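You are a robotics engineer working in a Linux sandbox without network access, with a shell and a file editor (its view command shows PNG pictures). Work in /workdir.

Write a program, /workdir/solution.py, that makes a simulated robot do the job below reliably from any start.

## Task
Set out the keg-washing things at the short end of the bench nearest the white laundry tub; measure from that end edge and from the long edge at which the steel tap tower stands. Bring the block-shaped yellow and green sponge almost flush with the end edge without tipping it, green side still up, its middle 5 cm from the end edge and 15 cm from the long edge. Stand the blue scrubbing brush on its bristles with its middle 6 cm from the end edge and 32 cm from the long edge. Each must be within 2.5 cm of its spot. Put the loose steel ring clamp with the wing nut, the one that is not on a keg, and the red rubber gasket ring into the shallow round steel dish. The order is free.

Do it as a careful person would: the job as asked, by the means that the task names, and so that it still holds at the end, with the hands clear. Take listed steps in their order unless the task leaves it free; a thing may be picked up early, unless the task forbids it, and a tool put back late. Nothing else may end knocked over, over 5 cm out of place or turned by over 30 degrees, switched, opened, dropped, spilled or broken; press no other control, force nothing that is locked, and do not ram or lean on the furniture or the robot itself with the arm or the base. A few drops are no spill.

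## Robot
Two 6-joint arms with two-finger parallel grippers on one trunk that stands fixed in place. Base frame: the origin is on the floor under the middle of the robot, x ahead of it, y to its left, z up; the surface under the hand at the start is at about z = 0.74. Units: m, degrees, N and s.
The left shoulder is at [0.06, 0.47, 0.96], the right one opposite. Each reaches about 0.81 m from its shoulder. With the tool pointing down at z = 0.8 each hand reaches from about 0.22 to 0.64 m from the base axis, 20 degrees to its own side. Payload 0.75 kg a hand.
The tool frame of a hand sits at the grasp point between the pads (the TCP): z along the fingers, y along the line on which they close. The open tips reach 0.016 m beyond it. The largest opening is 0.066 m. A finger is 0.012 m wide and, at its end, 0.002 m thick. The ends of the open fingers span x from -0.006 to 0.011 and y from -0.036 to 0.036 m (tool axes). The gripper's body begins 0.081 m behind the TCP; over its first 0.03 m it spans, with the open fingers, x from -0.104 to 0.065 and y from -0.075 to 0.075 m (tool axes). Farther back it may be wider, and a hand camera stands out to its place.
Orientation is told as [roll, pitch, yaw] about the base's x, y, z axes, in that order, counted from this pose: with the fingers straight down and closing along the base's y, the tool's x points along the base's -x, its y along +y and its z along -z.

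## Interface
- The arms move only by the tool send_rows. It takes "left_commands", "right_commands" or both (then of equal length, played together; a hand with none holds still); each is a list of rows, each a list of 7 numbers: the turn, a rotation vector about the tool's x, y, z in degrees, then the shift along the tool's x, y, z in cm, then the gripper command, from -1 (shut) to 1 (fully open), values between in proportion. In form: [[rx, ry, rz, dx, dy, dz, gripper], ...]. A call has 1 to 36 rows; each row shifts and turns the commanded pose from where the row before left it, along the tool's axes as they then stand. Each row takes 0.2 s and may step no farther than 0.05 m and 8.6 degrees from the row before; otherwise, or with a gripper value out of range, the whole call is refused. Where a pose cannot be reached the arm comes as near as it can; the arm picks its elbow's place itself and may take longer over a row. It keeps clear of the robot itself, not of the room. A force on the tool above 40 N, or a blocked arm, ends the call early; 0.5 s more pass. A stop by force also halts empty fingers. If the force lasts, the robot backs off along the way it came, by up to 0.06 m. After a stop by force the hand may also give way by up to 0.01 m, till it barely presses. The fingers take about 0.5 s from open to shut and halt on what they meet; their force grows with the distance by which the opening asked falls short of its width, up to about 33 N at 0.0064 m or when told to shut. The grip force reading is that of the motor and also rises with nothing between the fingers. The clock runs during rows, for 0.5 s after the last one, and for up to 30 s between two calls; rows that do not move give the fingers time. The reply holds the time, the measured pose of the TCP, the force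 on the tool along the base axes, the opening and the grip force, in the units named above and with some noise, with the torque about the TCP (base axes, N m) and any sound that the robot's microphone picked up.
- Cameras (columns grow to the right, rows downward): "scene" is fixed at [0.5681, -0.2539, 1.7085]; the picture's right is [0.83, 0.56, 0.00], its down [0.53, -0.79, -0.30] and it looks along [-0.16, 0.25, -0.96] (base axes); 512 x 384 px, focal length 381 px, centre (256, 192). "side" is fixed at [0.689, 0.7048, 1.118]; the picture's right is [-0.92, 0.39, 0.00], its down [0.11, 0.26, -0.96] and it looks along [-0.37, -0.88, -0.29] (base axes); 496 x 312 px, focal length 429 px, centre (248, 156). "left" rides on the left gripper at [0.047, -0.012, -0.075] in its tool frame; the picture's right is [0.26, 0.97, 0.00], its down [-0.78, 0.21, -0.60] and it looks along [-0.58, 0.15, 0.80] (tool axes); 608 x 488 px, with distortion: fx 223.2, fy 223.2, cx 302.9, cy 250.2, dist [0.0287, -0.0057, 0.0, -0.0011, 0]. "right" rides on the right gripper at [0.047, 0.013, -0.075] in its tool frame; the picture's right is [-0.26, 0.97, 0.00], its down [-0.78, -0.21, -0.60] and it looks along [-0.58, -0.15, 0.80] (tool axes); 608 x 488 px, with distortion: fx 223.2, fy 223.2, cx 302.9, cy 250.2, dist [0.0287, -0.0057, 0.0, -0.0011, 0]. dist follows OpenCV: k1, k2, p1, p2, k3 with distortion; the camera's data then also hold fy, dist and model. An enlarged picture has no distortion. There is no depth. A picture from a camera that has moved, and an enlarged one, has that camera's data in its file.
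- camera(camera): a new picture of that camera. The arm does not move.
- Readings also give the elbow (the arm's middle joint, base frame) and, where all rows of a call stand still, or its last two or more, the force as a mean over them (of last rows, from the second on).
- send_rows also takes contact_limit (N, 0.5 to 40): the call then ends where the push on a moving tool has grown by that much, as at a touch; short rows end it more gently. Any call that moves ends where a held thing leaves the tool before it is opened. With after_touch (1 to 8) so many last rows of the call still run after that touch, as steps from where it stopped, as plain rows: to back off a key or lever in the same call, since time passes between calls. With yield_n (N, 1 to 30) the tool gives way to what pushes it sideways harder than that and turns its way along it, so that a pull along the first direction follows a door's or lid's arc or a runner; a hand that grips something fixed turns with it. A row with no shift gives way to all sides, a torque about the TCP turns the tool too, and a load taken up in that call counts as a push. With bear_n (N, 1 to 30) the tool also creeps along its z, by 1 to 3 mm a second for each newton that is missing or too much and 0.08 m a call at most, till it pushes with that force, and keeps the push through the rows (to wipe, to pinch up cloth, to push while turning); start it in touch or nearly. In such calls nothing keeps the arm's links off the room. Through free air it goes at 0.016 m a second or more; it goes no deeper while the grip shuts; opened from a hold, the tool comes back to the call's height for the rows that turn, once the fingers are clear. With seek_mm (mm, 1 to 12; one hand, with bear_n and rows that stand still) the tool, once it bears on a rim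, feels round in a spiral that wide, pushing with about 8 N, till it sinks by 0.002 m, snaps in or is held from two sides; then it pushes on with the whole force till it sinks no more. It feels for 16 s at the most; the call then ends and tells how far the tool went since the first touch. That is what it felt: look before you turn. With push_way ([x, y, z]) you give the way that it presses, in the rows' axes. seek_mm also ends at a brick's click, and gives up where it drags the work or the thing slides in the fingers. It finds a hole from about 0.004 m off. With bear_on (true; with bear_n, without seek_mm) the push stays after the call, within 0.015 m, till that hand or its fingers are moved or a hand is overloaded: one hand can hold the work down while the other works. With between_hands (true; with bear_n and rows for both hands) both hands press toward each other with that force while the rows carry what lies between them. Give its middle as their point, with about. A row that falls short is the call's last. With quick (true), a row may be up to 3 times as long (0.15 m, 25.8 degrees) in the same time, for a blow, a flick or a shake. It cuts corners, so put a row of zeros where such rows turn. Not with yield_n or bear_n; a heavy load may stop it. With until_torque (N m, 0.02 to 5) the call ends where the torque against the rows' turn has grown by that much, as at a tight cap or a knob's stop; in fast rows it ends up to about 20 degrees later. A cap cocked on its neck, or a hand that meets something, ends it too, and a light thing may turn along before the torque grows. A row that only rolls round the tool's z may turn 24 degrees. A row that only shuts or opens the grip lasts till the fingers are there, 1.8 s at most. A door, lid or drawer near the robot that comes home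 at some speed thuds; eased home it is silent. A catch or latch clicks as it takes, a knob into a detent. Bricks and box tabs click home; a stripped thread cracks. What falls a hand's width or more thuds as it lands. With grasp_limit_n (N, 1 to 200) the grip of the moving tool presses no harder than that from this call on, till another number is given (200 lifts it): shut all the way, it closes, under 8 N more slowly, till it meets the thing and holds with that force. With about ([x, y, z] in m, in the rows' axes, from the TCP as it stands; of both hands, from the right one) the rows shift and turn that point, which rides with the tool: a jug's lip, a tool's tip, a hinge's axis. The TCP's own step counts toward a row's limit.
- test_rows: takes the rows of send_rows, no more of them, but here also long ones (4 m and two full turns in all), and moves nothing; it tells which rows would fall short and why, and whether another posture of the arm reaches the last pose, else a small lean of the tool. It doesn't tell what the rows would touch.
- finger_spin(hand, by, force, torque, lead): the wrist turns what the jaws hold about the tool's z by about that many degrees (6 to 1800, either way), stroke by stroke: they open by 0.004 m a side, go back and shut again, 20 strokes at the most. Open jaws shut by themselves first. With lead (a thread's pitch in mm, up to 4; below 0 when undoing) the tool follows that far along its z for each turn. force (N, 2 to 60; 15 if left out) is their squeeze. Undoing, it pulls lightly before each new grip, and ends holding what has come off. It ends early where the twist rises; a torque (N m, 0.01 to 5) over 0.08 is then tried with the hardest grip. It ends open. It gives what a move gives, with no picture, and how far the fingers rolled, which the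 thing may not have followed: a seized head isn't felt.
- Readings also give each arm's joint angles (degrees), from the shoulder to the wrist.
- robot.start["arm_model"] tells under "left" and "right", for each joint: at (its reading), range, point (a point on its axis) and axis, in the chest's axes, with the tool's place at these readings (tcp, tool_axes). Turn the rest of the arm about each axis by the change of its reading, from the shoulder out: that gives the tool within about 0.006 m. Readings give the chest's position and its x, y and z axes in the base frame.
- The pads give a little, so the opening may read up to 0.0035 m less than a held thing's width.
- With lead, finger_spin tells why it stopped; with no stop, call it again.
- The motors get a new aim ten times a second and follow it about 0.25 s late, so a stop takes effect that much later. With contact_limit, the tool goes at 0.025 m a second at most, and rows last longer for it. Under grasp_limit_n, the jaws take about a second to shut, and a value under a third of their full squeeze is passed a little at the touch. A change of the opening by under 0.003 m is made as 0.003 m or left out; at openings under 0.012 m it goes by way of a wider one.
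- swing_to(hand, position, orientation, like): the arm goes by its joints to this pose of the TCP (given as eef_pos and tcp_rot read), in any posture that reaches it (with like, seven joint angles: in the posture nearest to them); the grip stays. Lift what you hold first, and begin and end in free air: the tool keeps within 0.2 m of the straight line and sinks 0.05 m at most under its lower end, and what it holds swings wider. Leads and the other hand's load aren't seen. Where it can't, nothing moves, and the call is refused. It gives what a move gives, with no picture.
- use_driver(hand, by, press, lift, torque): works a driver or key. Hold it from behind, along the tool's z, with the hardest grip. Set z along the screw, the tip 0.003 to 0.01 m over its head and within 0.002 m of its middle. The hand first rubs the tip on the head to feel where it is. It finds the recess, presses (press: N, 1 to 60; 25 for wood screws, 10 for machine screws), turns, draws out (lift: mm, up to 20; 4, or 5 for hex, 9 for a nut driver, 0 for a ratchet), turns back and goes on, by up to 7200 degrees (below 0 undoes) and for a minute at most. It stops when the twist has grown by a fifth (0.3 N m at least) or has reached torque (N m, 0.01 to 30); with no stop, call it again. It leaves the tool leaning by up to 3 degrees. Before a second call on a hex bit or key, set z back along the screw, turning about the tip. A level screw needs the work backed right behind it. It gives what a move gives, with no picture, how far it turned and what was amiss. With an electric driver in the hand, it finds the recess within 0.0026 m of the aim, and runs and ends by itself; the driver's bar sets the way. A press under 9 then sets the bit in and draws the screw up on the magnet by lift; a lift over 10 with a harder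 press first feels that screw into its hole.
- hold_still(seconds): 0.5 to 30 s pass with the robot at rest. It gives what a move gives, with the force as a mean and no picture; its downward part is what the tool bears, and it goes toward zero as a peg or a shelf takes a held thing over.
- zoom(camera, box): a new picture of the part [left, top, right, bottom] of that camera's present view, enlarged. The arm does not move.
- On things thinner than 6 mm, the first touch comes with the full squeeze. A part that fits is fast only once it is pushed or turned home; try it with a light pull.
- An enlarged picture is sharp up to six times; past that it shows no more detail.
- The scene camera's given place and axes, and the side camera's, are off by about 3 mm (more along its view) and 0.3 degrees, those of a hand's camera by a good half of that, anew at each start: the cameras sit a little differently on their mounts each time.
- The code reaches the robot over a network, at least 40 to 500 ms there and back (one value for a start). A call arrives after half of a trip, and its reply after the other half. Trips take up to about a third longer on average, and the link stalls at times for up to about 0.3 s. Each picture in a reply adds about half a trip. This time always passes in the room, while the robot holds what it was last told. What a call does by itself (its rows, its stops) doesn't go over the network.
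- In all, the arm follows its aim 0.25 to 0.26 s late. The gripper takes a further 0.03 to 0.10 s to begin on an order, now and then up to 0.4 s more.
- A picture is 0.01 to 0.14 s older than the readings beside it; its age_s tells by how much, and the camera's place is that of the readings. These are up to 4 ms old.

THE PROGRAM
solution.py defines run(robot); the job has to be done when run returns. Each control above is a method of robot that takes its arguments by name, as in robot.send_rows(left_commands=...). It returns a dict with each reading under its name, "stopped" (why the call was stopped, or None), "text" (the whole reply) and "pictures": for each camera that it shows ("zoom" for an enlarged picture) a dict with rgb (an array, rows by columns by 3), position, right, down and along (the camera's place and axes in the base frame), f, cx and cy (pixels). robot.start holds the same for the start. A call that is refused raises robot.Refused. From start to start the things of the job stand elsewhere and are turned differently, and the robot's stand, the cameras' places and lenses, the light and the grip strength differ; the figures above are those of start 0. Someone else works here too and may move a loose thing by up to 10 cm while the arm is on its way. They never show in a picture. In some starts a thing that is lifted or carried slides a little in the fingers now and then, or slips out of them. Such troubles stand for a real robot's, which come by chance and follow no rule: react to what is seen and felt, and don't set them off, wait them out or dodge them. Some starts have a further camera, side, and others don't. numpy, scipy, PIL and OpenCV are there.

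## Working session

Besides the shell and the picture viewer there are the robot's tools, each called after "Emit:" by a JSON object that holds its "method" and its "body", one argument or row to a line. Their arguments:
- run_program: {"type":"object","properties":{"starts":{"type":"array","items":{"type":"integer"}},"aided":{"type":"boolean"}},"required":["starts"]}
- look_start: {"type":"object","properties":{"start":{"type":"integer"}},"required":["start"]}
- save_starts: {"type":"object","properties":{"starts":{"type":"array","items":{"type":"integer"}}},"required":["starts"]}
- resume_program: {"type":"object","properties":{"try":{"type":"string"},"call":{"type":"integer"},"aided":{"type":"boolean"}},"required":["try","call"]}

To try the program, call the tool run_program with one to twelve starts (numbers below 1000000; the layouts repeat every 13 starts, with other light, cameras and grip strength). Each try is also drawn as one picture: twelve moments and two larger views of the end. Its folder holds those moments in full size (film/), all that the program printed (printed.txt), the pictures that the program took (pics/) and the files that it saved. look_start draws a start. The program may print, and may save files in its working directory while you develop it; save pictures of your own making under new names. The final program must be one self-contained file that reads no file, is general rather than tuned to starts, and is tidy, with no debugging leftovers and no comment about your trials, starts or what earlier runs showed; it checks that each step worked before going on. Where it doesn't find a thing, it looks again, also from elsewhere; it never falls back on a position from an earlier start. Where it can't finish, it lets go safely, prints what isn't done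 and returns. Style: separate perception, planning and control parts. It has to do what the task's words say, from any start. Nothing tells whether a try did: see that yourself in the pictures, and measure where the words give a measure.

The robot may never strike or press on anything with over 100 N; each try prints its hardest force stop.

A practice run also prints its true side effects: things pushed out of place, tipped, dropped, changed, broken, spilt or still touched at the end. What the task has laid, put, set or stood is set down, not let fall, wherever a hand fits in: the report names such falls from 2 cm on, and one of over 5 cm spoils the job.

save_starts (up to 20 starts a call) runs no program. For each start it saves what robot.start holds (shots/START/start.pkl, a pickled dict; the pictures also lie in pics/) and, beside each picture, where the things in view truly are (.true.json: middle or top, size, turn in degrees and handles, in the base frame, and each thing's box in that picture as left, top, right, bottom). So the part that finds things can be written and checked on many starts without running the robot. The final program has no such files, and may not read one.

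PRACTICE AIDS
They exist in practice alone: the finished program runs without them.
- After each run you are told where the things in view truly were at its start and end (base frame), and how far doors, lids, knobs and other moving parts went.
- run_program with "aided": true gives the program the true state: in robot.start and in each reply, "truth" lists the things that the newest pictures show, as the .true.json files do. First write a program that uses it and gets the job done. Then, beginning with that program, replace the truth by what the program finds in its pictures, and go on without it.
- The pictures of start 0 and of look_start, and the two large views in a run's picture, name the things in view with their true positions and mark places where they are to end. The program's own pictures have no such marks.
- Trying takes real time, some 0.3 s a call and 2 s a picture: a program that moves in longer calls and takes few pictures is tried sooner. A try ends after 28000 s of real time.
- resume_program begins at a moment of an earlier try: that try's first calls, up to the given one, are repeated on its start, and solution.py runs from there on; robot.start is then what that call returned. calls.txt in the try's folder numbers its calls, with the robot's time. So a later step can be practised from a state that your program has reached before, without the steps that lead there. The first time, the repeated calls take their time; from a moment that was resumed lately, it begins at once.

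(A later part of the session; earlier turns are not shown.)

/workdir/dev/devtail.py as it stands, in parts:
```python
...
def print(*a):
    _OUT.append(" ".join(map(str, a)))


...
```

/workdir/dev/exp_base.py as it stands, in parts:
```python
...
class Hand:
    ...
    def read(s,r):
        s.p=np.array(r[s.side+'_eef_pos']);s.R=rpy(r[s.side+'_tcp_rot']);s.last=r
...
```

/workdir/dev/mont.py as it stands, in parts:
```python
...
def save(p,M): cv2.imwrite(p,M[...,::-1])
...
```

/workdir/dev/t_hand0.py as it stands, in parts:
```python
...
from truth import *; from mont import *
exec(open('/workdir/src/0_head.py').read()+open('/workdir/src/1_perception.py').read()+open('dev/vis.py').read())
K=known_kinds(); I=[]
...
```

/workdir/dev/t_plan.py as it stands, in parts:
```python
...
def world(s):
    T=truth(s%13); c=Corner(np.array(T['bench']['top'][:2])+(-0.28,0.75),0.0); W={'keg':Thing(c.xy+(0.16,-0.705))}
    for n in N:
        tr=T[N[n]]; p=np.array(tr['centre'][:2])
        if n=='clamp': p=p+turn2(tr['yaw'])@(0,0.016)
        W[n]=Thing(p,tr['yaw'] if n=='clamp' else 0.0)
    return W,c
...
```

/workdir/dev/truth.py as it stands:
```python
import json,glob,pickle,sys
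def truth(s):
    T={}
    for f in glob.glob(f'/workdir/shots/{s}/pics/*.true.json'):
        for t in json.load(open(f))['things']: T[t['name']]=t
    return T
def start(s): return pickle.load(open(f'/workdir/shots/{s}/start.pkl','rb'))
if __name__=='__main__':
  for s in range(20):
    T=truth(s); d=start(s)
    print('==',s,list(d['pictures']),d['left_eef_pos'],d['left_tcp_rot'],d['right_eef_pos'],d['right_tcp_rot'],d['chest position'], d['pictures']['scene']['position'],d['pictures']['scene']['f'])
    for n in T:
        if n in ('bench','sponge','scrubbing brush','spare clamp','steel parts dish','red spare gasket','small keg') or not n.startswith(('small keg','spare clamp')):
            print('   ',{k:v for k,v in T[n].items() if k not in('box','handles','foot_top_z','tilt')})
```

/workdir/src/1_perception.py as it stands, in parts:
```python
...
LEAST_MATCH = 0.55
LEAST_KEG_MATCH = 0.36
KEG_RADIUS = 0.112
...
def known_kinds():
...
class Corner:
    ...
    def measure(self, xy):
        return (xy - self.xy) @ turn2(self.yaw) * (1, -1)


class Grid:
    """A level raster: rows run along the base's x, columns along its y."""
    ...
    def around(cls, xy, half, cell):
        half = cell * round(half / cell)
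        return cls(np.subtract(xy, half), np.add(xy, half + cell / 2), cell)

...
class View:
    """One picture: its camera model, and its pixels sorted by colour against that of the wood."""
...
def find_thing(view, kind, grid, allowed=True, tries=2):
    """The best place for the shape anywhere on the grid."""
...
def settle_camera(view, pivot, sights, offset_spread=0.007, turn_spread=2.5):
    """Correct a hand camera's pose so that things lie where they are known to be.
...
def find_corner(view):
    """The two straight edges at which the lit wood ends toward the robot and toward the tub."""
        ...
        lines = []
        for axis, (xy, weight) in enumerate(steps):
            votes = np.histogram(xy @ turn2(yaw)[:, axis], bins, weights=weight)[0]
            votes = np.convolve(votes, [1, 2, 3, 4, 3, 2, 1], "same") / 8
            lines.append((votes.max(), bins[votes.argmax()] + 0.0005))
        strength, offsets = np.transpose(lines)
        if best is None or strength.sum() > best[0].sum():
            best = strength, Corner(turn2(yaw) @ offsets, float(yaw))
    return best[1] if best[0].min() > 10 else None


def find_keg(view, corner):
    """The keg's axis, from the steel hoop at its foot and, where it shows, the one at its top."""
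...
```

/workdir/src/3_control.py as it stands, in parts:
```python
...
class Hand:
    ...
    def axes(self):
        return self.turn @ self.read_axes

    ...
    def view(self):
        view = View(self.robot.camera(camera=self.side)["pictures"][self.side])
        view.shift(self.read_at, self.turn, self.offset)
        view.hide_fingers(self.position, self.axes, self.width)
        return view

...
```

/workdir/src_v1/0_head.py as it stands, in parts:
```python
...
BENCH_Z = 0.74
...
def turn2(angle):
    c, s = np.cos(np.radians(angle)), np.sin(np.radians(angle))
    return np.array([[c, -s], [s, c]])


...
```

Emit:
{"method": "run_program", "body": {
  "starts": [38,8,0],
  "aided": true
}}

```text
start 38: the program ran to its end; ended at 28 s after 16 calls; force stops 0; side effects: none; picture: runs/016_start38/film.png
truly, at the start (base frame, m): sponge middle [0.345, 0.092, 0.756]; scrubbing brush middle [0.602, 0.058, 0.782], turned -180.0 degrees; spare clamp middle [0.4, -0.184, 0.749], turned -158.0 degrees; steel parts dish middle [0.625, -0.148, 0.76], turned -87.0 degrees; red spare gasket middle [0.445, -0.046, 0.742], turned 140.0 degrees; spare clamp swing bolt middle [0.368, -0.221, 0.75], turned to 0.1 degrees (shut 0.0, open 95.0); spare clamp jaw middle [0.417, -0.218, 0.749], turned to -0.1 degrees (shut 0.0, open 115.0); spare clamp wing nut middle [0.379, -0.249, 0.75], turned to 45.9 degrees (shut 0.0, open 2520.0); small keg clamp jaw middle [0.433, -0.399, 1.057], turned to -0.2 degrees (shut 0.0, open 115.0); small keg gas post middle [0.416, -0.412, 1.081], turned to 0.0 degrees (shut 0.0, open 180.0); small keg clamp wing nut middle [0.481, -0.391, 1.057], turned to 4.7 degrees (shut 0.0, open 2520.0); small keg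 cap middle [0.43, -0.421, 0.983], turned 90.0 degrees; small keg middle [0.43, -0.42, 0.898], turned 90.0 degrees; spanner middle [0.775, 0.13, 0.745], turned 96.0 degrees
truly, at the end (base frame, m): sponge middle [0.345, 0.092, 0.756]; scrubbing brush middle [0.602, 0.058, 0.782], turned -180.0 degrees; spare clamp middle [0.4, -0.184, 0.749], turned -158.0 degrees; steel parts dish middle [0.625, -0.148, 0.76], turned -87.0 degrees; red spare gasket middle [0.445, -0.046, 0.742], turned 140.0 degrees; small keg gas post middle [0.416, -0.412, 1.081], turned to 0.0 degrees (shut 0.0, open 180.0); small keg clamp jaw middle [0.433, -0.399, 1.057], turned to -0.2 degrees (shut 0.0, open 115.0); spare clamp swing bolt middle [0.368, -0.221, 0.75], turned to 0.1 degrees (shut 0.0, open 95.0); small keg cap middle [0.43, -0.421, 0.983], turned 90.0 degrees; spare clamp wing nut middle [0.379, -0.249, 0.75], turned to 45.9 degrees (shut 0.0, open 2520.0); small keg clamp middle [0.43, -0.437, 1.057], turned -8.0 degrees; small keg clamp wing nut middle [0.481, -0.391, 1.057], turned to 4.7 degrees (shut 0.0, open 2520.0); spare clamp jaw middle [0.417, -0.218, 0.749], turned to -0.1 degrees (shut 0.0, open 115.0); small keg middle [0.43, -0.42, 0.898], turned 90.0 degrees
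truly, parts that move: spare clamp swing bolt turns from 0 (shut) to 95 (open) degrees: 0.1 at the start, 0.1 to 0.1 on the way, 0.1 at the end; spare clamp jaw turns from 0 (shut) to 115 (open) degrees: -0.1 at the start, -0.1 to -0.1 on the way, -0.1 at the end; spare clamp wing nut turns from 0 (shut) to 2520 (open) degrees: 45.9 at the start, 45.9 to 45.9 on the way, 45.9 at the end; small keg clamp jaw turns from 0 (shut) to 115 (open) degrees: -0.2 at the start, -0.2 to -0.2 on the way, -0.2 at the end; small keg gas post turns from 0 (shut) to 180 (open) degrees: 0 at the start, 0 to 0 on the way, 0 at the end; small keg clamp wing nut turns from 0 (shut) to 2520 (open) degrees: 4.7 at the start, 4.7 to 4.7 on the way, 4.7 at the end; small keg beer post turns from 0 (shut) to 180 (open) degrees: 0 at the start, 0 to 0 on the way, 0 at the end

start 8: the program ran to its end; ended at 25 s after 16 calls; force stops 0; side effects: none; picture: runs/016_start8/film.png
truly, at the start (base frame, m): sponge middle [0.341, 0.281, 0.756]; bench top [0.55, -0.365, 0.74], turned 90.0 degrees; scrubbing brush middle [0.618, 0.172, 0.782], turned -180.0 degrees; spare clamp middle [0.334, -0.146, 0.749], turned 168.0 degrees; steel parts dish middle [0.556, 0.034, 0.76], turned 180.0 degrees; red spare gasket middle [0.398, 0.009, 0.742], turned 126.0 degrees; spare clamp swing bolt middle [0.287, -0.158, 0.75], turned to 0.1 degrees (shut 0.0, open 95.0); spare clamp jaw middle [0.329, -0.183, 0.749], turned to -0.1 degrees (shut 0.0, open 115.0); spare clamp wing nut middle [0.281, -0.188, 0.75], turned to 46.1 degrees (shut 0.0, open 2520.0); small keg clamp jaw middle [0.433, -0.299, 1.057], turned to -0.2 degrees (shut 0.0, open 115.0); small keg clamp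 wing nut middle [0.481, -0.291, 1.057], turned to 4.8 degrees (shut 0.0, open 2520.0); small keg cap middle [0.43, -0.321, 0.983], turned 90.0 degrees; small keg gas post middle [0.416, -0.312, 1.081], turned to 0.0 degrees (shut 0.0, open 180.0); small keg middle [0.43, -0.32, 0.898], turned 90.0 degrees; small keg clamp swing bolt middle [0.476, -0.322, 1.057], turned to 0.1 degrees (shut 0.0, open 95.0); small keg clamp middle [0.43, -0.337, 1.057], turned -8.0 degrees
truly, at the end (base frame, m): sponge middle [0.341, 0.281, 0.756]; bench top [0.55, -0.365, 0.74], turned 90.0 degrees; scrubbing brush middle [0.618, 0.172, 0.782], turned -180.0 degrees; spare clamp middle [0.334, -0.146, 0.749], turned 168.0 degrees; steel parts dish middle [0.556, 0.034, 0.76], turned 180.0 degrees; red spare gasket middle [0.398, 0.009, 0.742], turned 126.0 degrees; small keg gas post middle [0.416, -0.312, 1.081], turned to 0.0 degrees (shut 0.0, open 180.0); small keg clamp jaw middle [0.433, -0.299, 1.057], turned to -0.2 degrees (shut 0.0, open 115.0); small keg clamp middle [0.43, -0.337, 1.057], turned -8.0 degrees; small keg cap middle [0.43, -0.321, 0.983], turned 90.0 degrees; spare clamp wing nut middle [0.281, -0.188, 0.75], turned to 46.1 degrees (shut 0.0, open 2520.0); spare clamp swing bolt middle [0.287, -0.158, 0.75], turned to 0.1 degrees (shut 0.0, open 95.0); small keg clamp wing nut middle [0.481, -0.291, 1.057], turned to 4.8 degrees (shut 0.0, open 2520.0); spare clamp jaw middle [0.329, -0.183, 0.749], turned to -0.1 degrees (shut 0.0, open 115.0); small keg clamp swing bolt middle [0.476, -0.322, 1.057], turned to 0.1 degrees (shut 0.0, open 95.0); small keg middle [0.43, -0.32, 0.898], turned 90.0 degrees
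truly, parts that move: spare clamp swing bolt turns from 0 (shut) to 95 (open) degrees: 0.1 at the start, 0.1 to 0.1 on the way, 0.1 at the end; spare clamp jaw turns from 0 (shut) to 115 (open) degrees: -0.1 at the start, -0.1 to -0.1 on the way, -0.1 at the end; spare clamp wing nut turns from 0 (shut) to 2520 (open) degrees: 46.1 at the start, 46.1 to 46.1 on the way, 46.1 at the end; small keg clamp jaw turns from 0 (shut) to 115 (open) degrees: -0.2 at the start, -0.2 to -0.2 on the way, -0.2 at the end; small keg clamp wing nut turns from 0 (shut) to 2520 (open) degrees: 4.8 at the start, 4.8 to 4.8 on the way, 4.8 at the end; small keg gas post turns from 0 (shut) to 180 (open) degrees: 0 at the start, 0 to 0 on the way, 0 at the end; small keg clamp swing bolt turns from 0 (shut) to 95 (open) degrees: 0.1 at the start, 0.1 to 0.1 on the way, 0.1 at the end; small keg beer post turns from 0 (shut) to 180 (open) degrees: 0 at the start, 0 to 0 on the way, 0 at the end

start 0: the program ran to its end; ended at 27 s after 16 calls; force stops 0; side effects: none; picture: runs/016_start0/film.png
truly, at the start (base frame, m): sponge middle [0.38, 0.103, 0.756]; bench top [0.55, -0.515, 0.74], turned 90.0 degrees; scrubbing brush middle [0.598, 0.057, 0.782], turned -180.0 degrees; spare clamp middle [0.35, -0.29, 0.749], turned 163.0 degrees; steel parts dish middle [0.626, -0.151, 0.76], turned -105.0 degrees; red spare gasket middle [0.438, -0.214, 0.742], turned 58.0 degrees; small keg clamp jaw middle [0.433, -0.449, 1.057], turned to -0.2 degrees (shut 0.0, open 115.0); spare clamp swing bolt middle [0.302, -0.298, 0.75], turned to 0.1 degrees (shut 0.0, open 95.0); small keg gas post middle [0.416, -0.462, 1.081], turned to 0.0 degrees (shut 0.0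, open 180.0); small keg clamp wing nut middle [0.481, -0.441, 1.057], turned to 4.7 degrees (shut 0.0, open 2520.0); spare clamp jaw middle [0.342, -0.327, 0.749], turned to -0.1 degrees (shut 0.0, open 115.0); spare clamp wing nut middle [0.293, -0.327, 0.75], turned to 46.0 degrees (shut 0.0, open 2520.0); small keg cap middle [0.43, -0.471, 0.983], turned 90.0 degrees; small keg clamp middle [0.43, -0.487, 1.057], turned -8.0 degrees; small keg middle [0.43, -0.47, 0.898], turned 90.0 degrees; small keg beer post middle [0.455, -0.498, 1.194], turned to 0.0 degrees (shut 0.0, open 180.0)
truly, at the end (base frame, m): sponge middle [0.38, 0.103, 0.756]; bench top [0.55, -0.515, 0.74], turned 90.0 degrees; scrubbing brush middle [0.598, 0.057, 0.782], turned -180.0 degrees; spare clamp middle [0.35, -0.29, 0.749], turned 163.0 degrees; steel parts dish middle [0.626, -0.151, 0.76], turned -105.0 degrees; red spare gasket middle [0.438, -0.214, 0.742], turned 58.0 degrees; spare clamp swing bolt middle [0.302, -0.298, 0.75], turned to 0.1 degrees (shut 0.0, open 95.0); spare clamp wing nut middle [0.293, -0.327, 0.75], turned to 46.0 degrees (shut 0.0, open 2520.0); spare clamp jaw middle [0.342, -0.327, 0.749], turned to -0.1 degrees (shut 0.0, open 115.0); small keg clamp jaw middle [0.433, -0.449, 1.057], turned to -0.2 degrees (shut 0.0, open 115.0); small keg gas post middle [0.416, -0.462, 1.081], turned to 0.0 degrees (shut 0.0, open 180.0); small keg cap middle [0.43, -0.471, 0.983], turned 90.0 degrees; small keg clamp middle [0.43, -0.487, 1.057], turned -8.0 degrees; small keg clamp wing nut middle [0.481, -0.441, 1.057], turned to 4.7 degrees (shut 0.0, open 2520.0); small keg middle [0.43, -0.47, 0.898], turned 90.0 degrees
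truly, parts that move: small keg clamp jaw turns from 0 (shut) to 115 (open) degrees: -0.2 at the start, -0.2 to -0.2 on the way, -0.2 at the end; spare clamp swing bolt turns from 0 (shut) to 95 (open) degrees: 0.1 at the start, 0.1 to 0.1 on the way, 0.1 at the end; small keg gas post turns from 0 (shut) to 180 (open) degrees: 0 at the start, 0 to 0 on the way, 0 at the end; small keg clamp wing nut turns from 0 (shut) to 2520 (open) degrees: 4.7 at the start, 4.7 to 4.7 on the way, 4.7 at the end; spare clamp jaw turns from 0 (shut) to 115 (open) degrees: -0.1 at the start, -0.1 to -0.1 on the way, -0.1 at the end; spare clamp wing nut turns from 0 (shut) to 2520 (open) degrees: 46 at the start, 46 to 46 on the way, 46 at the end; small keg beer post turns from 0 (shut) to 180 (open) degrees: 0 at the start, 0 to 0 on the way, 0 at the end
```

```bash
cd /workdir; cat > dev/t_look.py <<'E'
import sys; sys.path.insert(0,'/workdir/dev')
from t_plan import *
from PIL import Image
def views(s):
    L=pickle.load(open(f'/workdir/runs/016_start{s}/log.pkl','rb')); out=[]
    for e in L:
        if e[0]=='view':
            v=View.__new__(View); v.__dict__.update(e[3]); out.append((e[1],v))
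        if e[0]=='camera' and e[2] in('scene','side'): out.append((e[2],View(e[4]['pictures'][e[2]])))
    return out
if __name__=='__main__':
    V=views(38); im=Image.new('RGB',(1600,660))
    for k,(n,v) in enumerate(V): im.paste(Image.fromarray(v.rgb).resize((400,330)),(400*(k%4),330*(k//4)))
    im.save('/tmp/a.png')
    K=known_kinds()
    for s in (38,8,0):
        W,c=world(s)
        for n,v in views(s):
            k=find_keg(v,c); cc=find_corner(v)
            out=f"{s} {n:5} k{k.match:.2f}/{1000*np.linalg.norm(k.xy-W['keg'].xy):3.0f} c"+('  -     ' if cc is None else f"{1000*np.linalg.norm(cc.xy-c.xy):3.0f}/{cc.yaw:+4.1f}")
            g=Grid((0.2,-0.55),(0.85,0.5),0.002); al=(c.measure(g.xy)>0).all(-1)&(np.linalg.norm(g.xy-W['keg'].xy,axis=-1)>0.14)
            for m,kind in K.items():
                th=find_thing(v,kind,g,al); out+=f" {m[0]} {th.match:5.2f}/{1000*np.linalg.norm(th.xy-W[m].xy):3.0f}"
            print(out)
E
python dev/t_look.py
```

```text
38 scene k0.30/355 c  4/+0.0 s  0.99/  5 b  1.00/  3 c  0.93/  6 g  1.00/  4 d  0.78/  4
38 side  k0.42/  5 c  2/+0.0 s  0.32/ 16 b  0.98/  1 c  0.95/  1 g  0.98/  3 d  1.00/  1
38 left  k0.17/799 c  -      s  0.99/ 20 b  0.34/134 c  0.30/521 g  0.45/157 d  0.23/359
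38 left  k0.22/744 c163/+0.2 s  0.29/424 b  0.98/ 17 c  0.81/ 36 g  1.00/ 21 d  0.07/310
38 right k0.46/ 23 c511/+0.5 s  0.92/ 23 b  0.33/118 c  0.86/ 23 g  0.94/ 30 d  0.90/ 41
38 right k0.42/ 23 c  -      s  0.32/375 b  0.97/ 39 c  0.87/ 23 g  0.94/ 31 d  0.91/ 41
38 right k0.45/ 20 c516/+0.0 s  0.81/ 12 b  0.36/ 70 c  0.90/ 18 g  0.92/ 23 d  0.90/ 36
8 scene k1.10/  4 c  4/+0.0 s  0.96/  6 b  1.00/  6 c  0.90/  3 g  1.00/  5 d  1.00/  6
8 side  k0.44/  5 c  1/+0.0 s  0.93/  5 b  0.20/ 96 c  0.85/ 14 g  0.94/  3 d  0.91/  2
8 left  k0.14/353 c 10/+2.8 s  0.96/  2 b  0.96/ 15 c  0.25/567 g  1.00/ 12 d  0.18/361
8 left  k0.28/409 c149/+2.8 s  0.31/420 b  0.98/ 10 c  0.31/325 g  1.00/  7 d  0.70/  7
8 right k0.46/ 16 c  -      s  0.94/ 17 b  0.33/216 c  0.94/ 12 g  1.00/ 16 d  0.35/492
8 right k0.45/ 18 c  -      s  0.31/816 b  0.90/ 20 c  0.93/ 14 g  1.00/ 18 d  1.00/ 19
8 right k0.42/ 16 c  -      s  0.34/387 b  0.38/244 c  0.91/ 11 g  1.00/ 13 d  0.21/599
0 scene k0.83/  2 c  6/+0.0 s  0.99/  6 b  1.00/  7 c  0.89/  8 g  1.00/  5 d  1.00/  7
0 side  k0.52/ 11 c  4/+0.0 s  0.89/  7 b  0.04/ 65 c  0.57/  9 g  0.92/  6 d  0.94/  2
0 left  k0.19/750 c 22/-0.5 s  0.97/ 21 b  0.29/130 c  0.28/611 g  0.45/314 d  0.40/272
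0 left  k0.23/373 c520/+0.2 s  1.00/ 17 b  0.98/ 15 c  0.40/454 g  0.82/ 35 d  0.72/ 20
0 right k0.24/344 c247/-3.8 s  0.96/ 20 b  0.34/108 c  0.85/ 48 g  0.76/ 50 d  0.84/ 60
0 right k0.25/ 54 c  -      s  0.32/348 b  0.96/ 35 c  0.85/ 46 g  0.77/ 48 d  0.96/ 56
0 right k0.22/511 c 11/-4.2 s  1.00/ 17 b  0.35/124 c  0.78/ 46 g  0.68/ 51 d  0.78/ 55
```

View /tmp/a.png

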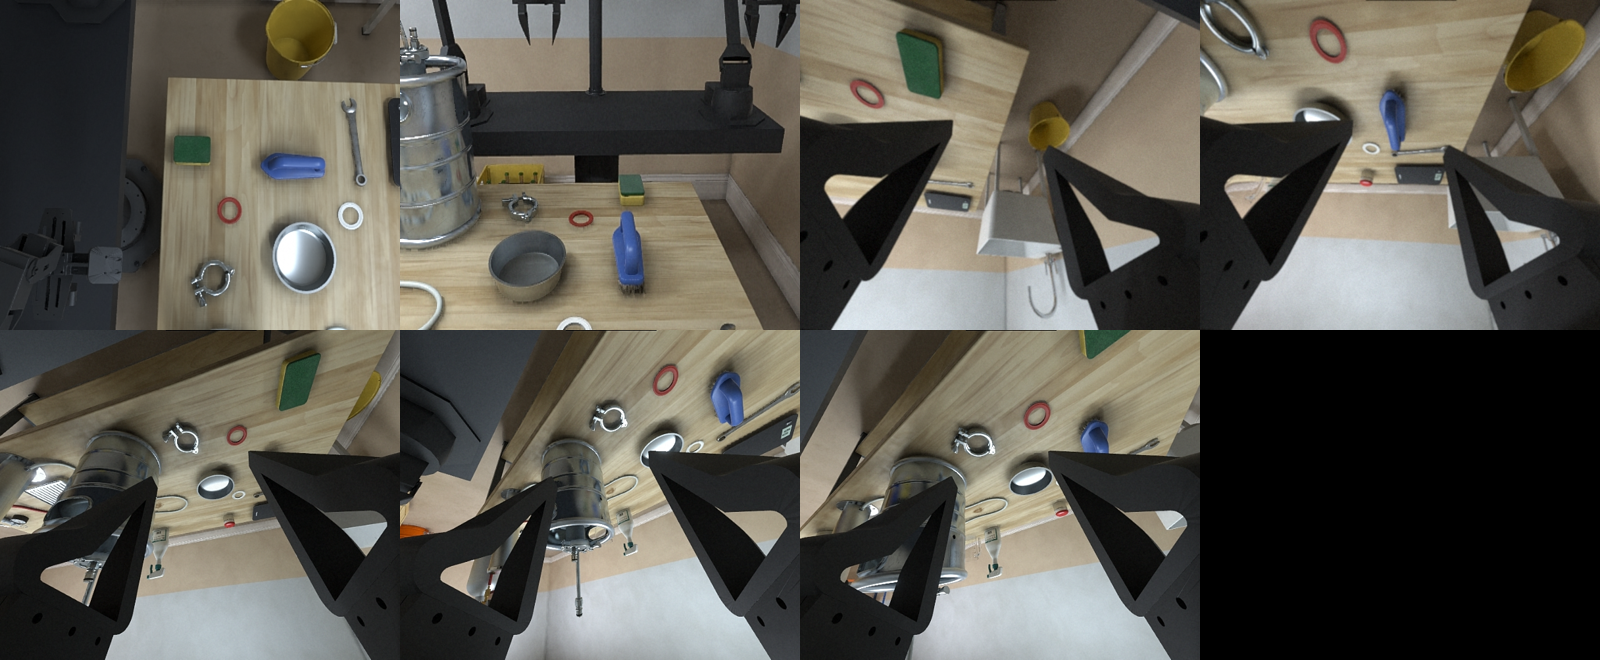

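```bash
cd /workdir; python - <<'E'
p='src/1_perception.py'; s=open(p).read()
s=s.replace('''    return best[1] if best[0].min() > 10 else None
''','''    strength, corner = best
    return corner if strength.min() > 10 and wood_ends_at(view, corner) else None


def wood_ends_at(view, corner):
    along, across = np.meshgrid(np.linspace(0.02, 0.3, 40), np.linspace(0.015, 0.05, 6))
    for measures in ((along, across), (across, along)):
        inside = np.dstack(measures)
        outside = inside * np.where(measures[0] is along, (1, -1), (-1, 1))
        shares = []
        for band in (inside, outside):
            xy = corner.xy + band * (1, -1) @ turn2(corner.yaw).T
            evidence = view.evidence("wood", np.dstack([xy, np.full(along.shape, BENCH_Z)]))
            shares.append((evidence > 0.5).sum() / max((np.abs(evidence) > 0.5).sum(), 1))
        print(np.round(shares,2),end='')
    return True
''')
s+='''

class Bench:
    """What is known of the bench: its corner, the keg, and where the things of the job are."""

    AREA = Grid((0.2, -0.55), (0.85, 0.5), 0.002)

    def __init__(self):
        self.kinds = known_kinds()
        self.corner = None
        self.things = {}
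        self.in_dish = set()
        self.dish_without_clamp = None

    def forget_loose_things(self):
        self.things = {name: thing for name, thing in self.things.items() if name == "keg"}

    def missing(self):
        unseen = [name for name in ("keg", *self.kinds) if name not in self.things and name not in self.in_dish]
        return unseen + ["corner"] * (self.corner is None)

    def anchor(self, view, pivot):
        """Correct a hand camera by the known things that it shows, and tell how far to doubt it."""
        sights = []
        for name, kind in self.kinds.items():
            if name in self.things and name not in self.in_dish:
                shown = find_thing(view, kind, Grid.around(self.things[name].xy, kind.shape.reach + 0.09, 0.002))
                if shown.match >= LEAST_MATCH:
                    sights.append((kind, self.things[name], shown.xy))
        if sights:
            settle_camera(view, pivot, sights)
        return (0.03, 0.012, 0.005)[min(len(sights), 2)]

    def take_in(self, view, doubt):
        """Look for whatever is not known yet."""
        self.corner = self.corner or find_corner(view)
        free = np.ones(self.AREA.xy.shape[:2], bool)
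        if self.corner:
            free = (self.corner.measure(self.AREA.xy) > 0).all(axis=-1)
            if "keg" not in self.things and (keg := find_keg(view, self.corner)).match >= LEAST_KEG_MATCH:
                self.things["keg"] = replace(keg, doubt=doubt)
        free &= self._away_from("keg", KEG_RADIUS + 0.025)
        for name in ("dish", "gasket", "clamp", "brush", "sponge"):
            if name not in self.things:
                allowed = free & self._away_from("dish", 0.095) if name == "clamp" else free
                thing = find_thing(view, self.kinds[name], self.AREA, allowed)
                if thing.match >= LEAST_MATCH:
                    self.things[name] = replace(thing, doubt=doubt)

    def _away_from(self, name, radius):
        return name not in self.things or np.linalg.norm(self.AREA.xy - self.things[name].xy, axis=-1) > radius
'''
open(p,'w').write(s)
E
cat > dev/t_look2.py <<'E'
import sys; sys.path.insert(0,'/workdir/dev')
from t_look import *
import copy
for s in (38,8,0):
    W,c=world(s); V=views(s)
    for n,v in V[2:]:
        B=Bench(); B.corner=c; B.things={k:replace(W[k]) for k in ('sponge','brush','gasket')}
        v=copy.deepcopy(v); d=B.anchor(v,v.origin+0.08*v.axes[2])
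        k=find_keg(v,c); cc=find_corner(v); B.take_in(v,d)
        print(s,n,d,f"k{k.match:.2f}/{1000*np.linalg.norm(k.xy-W['keg'].xy):3.0f} c"+('  -     ' if cc is None else f"{1000*np.linalg.norm(cc.xy-c.xy):3.0f}/{cc.yaw:+4.1f}"),*[f"{m} {B.things[m].match:.2f}/{1000*np.linalg.norm(B.things[m].xy-W[m].xy):.0f}" for m in ('clamp','dish') if m in B.things])
for s in range(0,40):
    W,c=world(s)
    for cam in ('scene','side'):
        cc=find_corner(View(start(s)['pictures'][cam])); print(cam,cc and round(1000*np.linalg.norm(cc.xy-c.xy)),end=' ')
    print('|',end='\n' if s%2 else ' ')
E
python dev/t_look2.py
```

```text
38 left 0.012 k0.17/747 c  -     
[1.   0.03][1.   0.99]38 left 0.005 k0.19/759 c162/+0.5 clamp 0.89/3
[0.92 0.67][0.75 0.28]38 right 0.005 k0.46/  1 c514/+0.0 clamp 0.82/4 dish 0.98/2
38 right 0.005 k0.41/ 22 c  -      clamp 0.87/13 dish 0.96/21
[0.92 0.67][0.75 0.35]38 right 0.005 k0.44/ 29 c505/-3.2 clamp 0.89/16 dish 0.95/35
[1.   0.02][0.75 0.  ]8 left 0.005 k0.14/341 c  1/+0.0
[1.   0.34][0.98 0.97]8 left 0.005 k0.30/405 c164/+0.0 dish 0.57/14
8 right 0.005 k0.45/  1 c  -      clamp 0.94/3
8 right 0.005 k0.41/  1 c  -      clamp 0.92/2 dish 0.98/2
[0.88 0.98][0.31 0.01]8 right 0.012 k0.42/  4 c623/-1.5 clamp 0.91/1
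[1.   0.42][0.98 0.  ]0 left 0.012 k0.19/768 c  1/-0.5
[1.   0.47][1.   0.72]0 left 0.005 k0.23/359 c167/-0.2 dish 0.73/3
[1. 1.][0.79 0.  ]0 right 0.005 k0.43/ 41 c254/-3.5 clamp 0.92/28 dish 0.94/37
0 right 0.005 k0.46/ 36 c  -      clamp 0.91/25 dish 1.00/23
[1. 0.][0.95 0.  ]0 right 0.005 k0.37/ 35 c 14/-3.0 clamp 0.89/22 dish 0.92/27
[1. 0.][0.65 0.  ]scene 6 [1.   0.03][0.82 0.18]side 4 | [1. 0.][0.87 0.  ]scene 1 [1.   0.05][0.98 0.45]side 3 |
[1. 0.][0.95 0.  ]scene 11 [1.   0.05][0.94 0.7 ]side 6 | [0.83 0.  ][0.63 0.  ]scene 4 [0.91 0.  ][0.5 0. ]side 8 |
[1. 0.][0.82 0.  ]scene 11 [1. 0.][0.57 0.  ]side 10 | [0.93 0.  ][0.79 0.  ]scene 8 [1.   0.01][0.87 0.  ]side 8 |
[0.97 0.  ][0.97 0.  ]scene 5 [0.65 0.  ][0.73 0.79]side 8 | [1. 0.][1. 0.]scene 3 [1.   0.13][1.   0.47]side 2 |
[0.97 0.  ][0.7 0. ]scene 4 [1. 0.][0.63 0.23]side 1 | [1. 0.][0.98 0.  ]scene 12 [1. 0.][0.98 0.5 ]side 7 |
[1. 0.][0.67 0.  ]scene 4 [1. 0.][0.45 0.6 ]side 7 | [0.88 0.  ][0.64 0.  ]scene 2 [1. 0.][0.77 0.  ]side 5 |
[0.94 0.  ][0.69 0.  ]scene 4 [1.   0.08][0.68 0.53]side 12 | [1. 0.][0.95 0.  ]scene 4 [1. 0.][0.67 0.05]side 7 |
[0.91 0.  ][0.41 0.  ]scene 11 [1. 0.][0.92 0.  ]side 4 | [0.92 0.  ][0.89 0.  ]scene 3 [1. 0.][0.94 0.68]side 7 |
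[0.89 0.  ][0.68 0.  ]scene 4 [0.9  0.02][0.57 0.32]side 10 | [1. 0.][0.85 0.  ]scene 13 [1. 0.][0.58 0.  ]side 4 |
[1. 0.][0.9 0. ]scene 7 [1. 0.][0.84 0.  ]side 4 | [0.92 0.  ][0.95 0.  ]scene 4 [0.94 0.  ][0.72 0.  ]side 7 |
[1. 0.][1. 0.]scene 6 [1. 0.][0.91 0.17]side 7 | [0.95 0.  ][0.69 0.  ]scene 1 [0.93 0.  ][0.53 0.49]side 1 |
[1. 0.][0.99 0.  ]scene 2 [1.   0.12][0.87 0.04]side 6 | [1. 0.][0.71 0.  ]scene 10 [0.9 0. ][0.73 0.18]side 3 |
[1. 0.][0.74 0.  ]scene 1 [1.   0.68][0.68 0.  ]side 14 | [0.97 0.  ][0.77 0.  ]scene 4 [1.   0.02][0.72 0.08]side 8 |
[1. 0.][0.95 0.  ]scene 10 [1.   0.01][0.74 0.  ]side 8 | [1. 0.][0.65 0.  ]scene 14 [0.79 0.2 ][0.73 0.  ]side 165 |
[0.95 0.  ][0.85 0.  ]scene 2 [1.   0.05][0.81 0.74]side 3 | [0.91 0.  ][0.71 0.  ]scene 7 [0.32 0.24][0.62 0.01]side 13 |
[0.73 0.  ][0.82 0.  ]scene 12 [1. 0.][0.65 0.01]side 6 | [1. 0.][0.9 0. ]scene 4 [1.   0.01][0.84 0.02]side 5 |
[0.86 0.  ][0.87 0.  ]scene 3 [0.91 0.  ][0.74 0.01]side 4 | [1. 0.][1. 0.]scene 9 [1. 0.][0.95 0.  ]side 4 |
[0.93 0.  ][0.48 0.  ]scene 7 [0.57 0.4 ][0.7 0. ]side 149 | [1. 0.][0.98 0.  ]scene 3 [0.9  0.34][0.85 0.  ]side 165 |
[0.78 0.  ][0.7 0. ]scene 5 [1. 0.][0.73 0.07]side 1 | [1. 0.][0.44 0.  ]scene 1 [1. 0.][0.45 0.  ]side 6 |
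[1. 0.][0.64 0.  ]scene 4 [1. 0.][0.76 0.13]side 2 | [1. 0.][0.97 0.  ]scene 4 [1.   0.22][0.7  0.51]side 9 |
```

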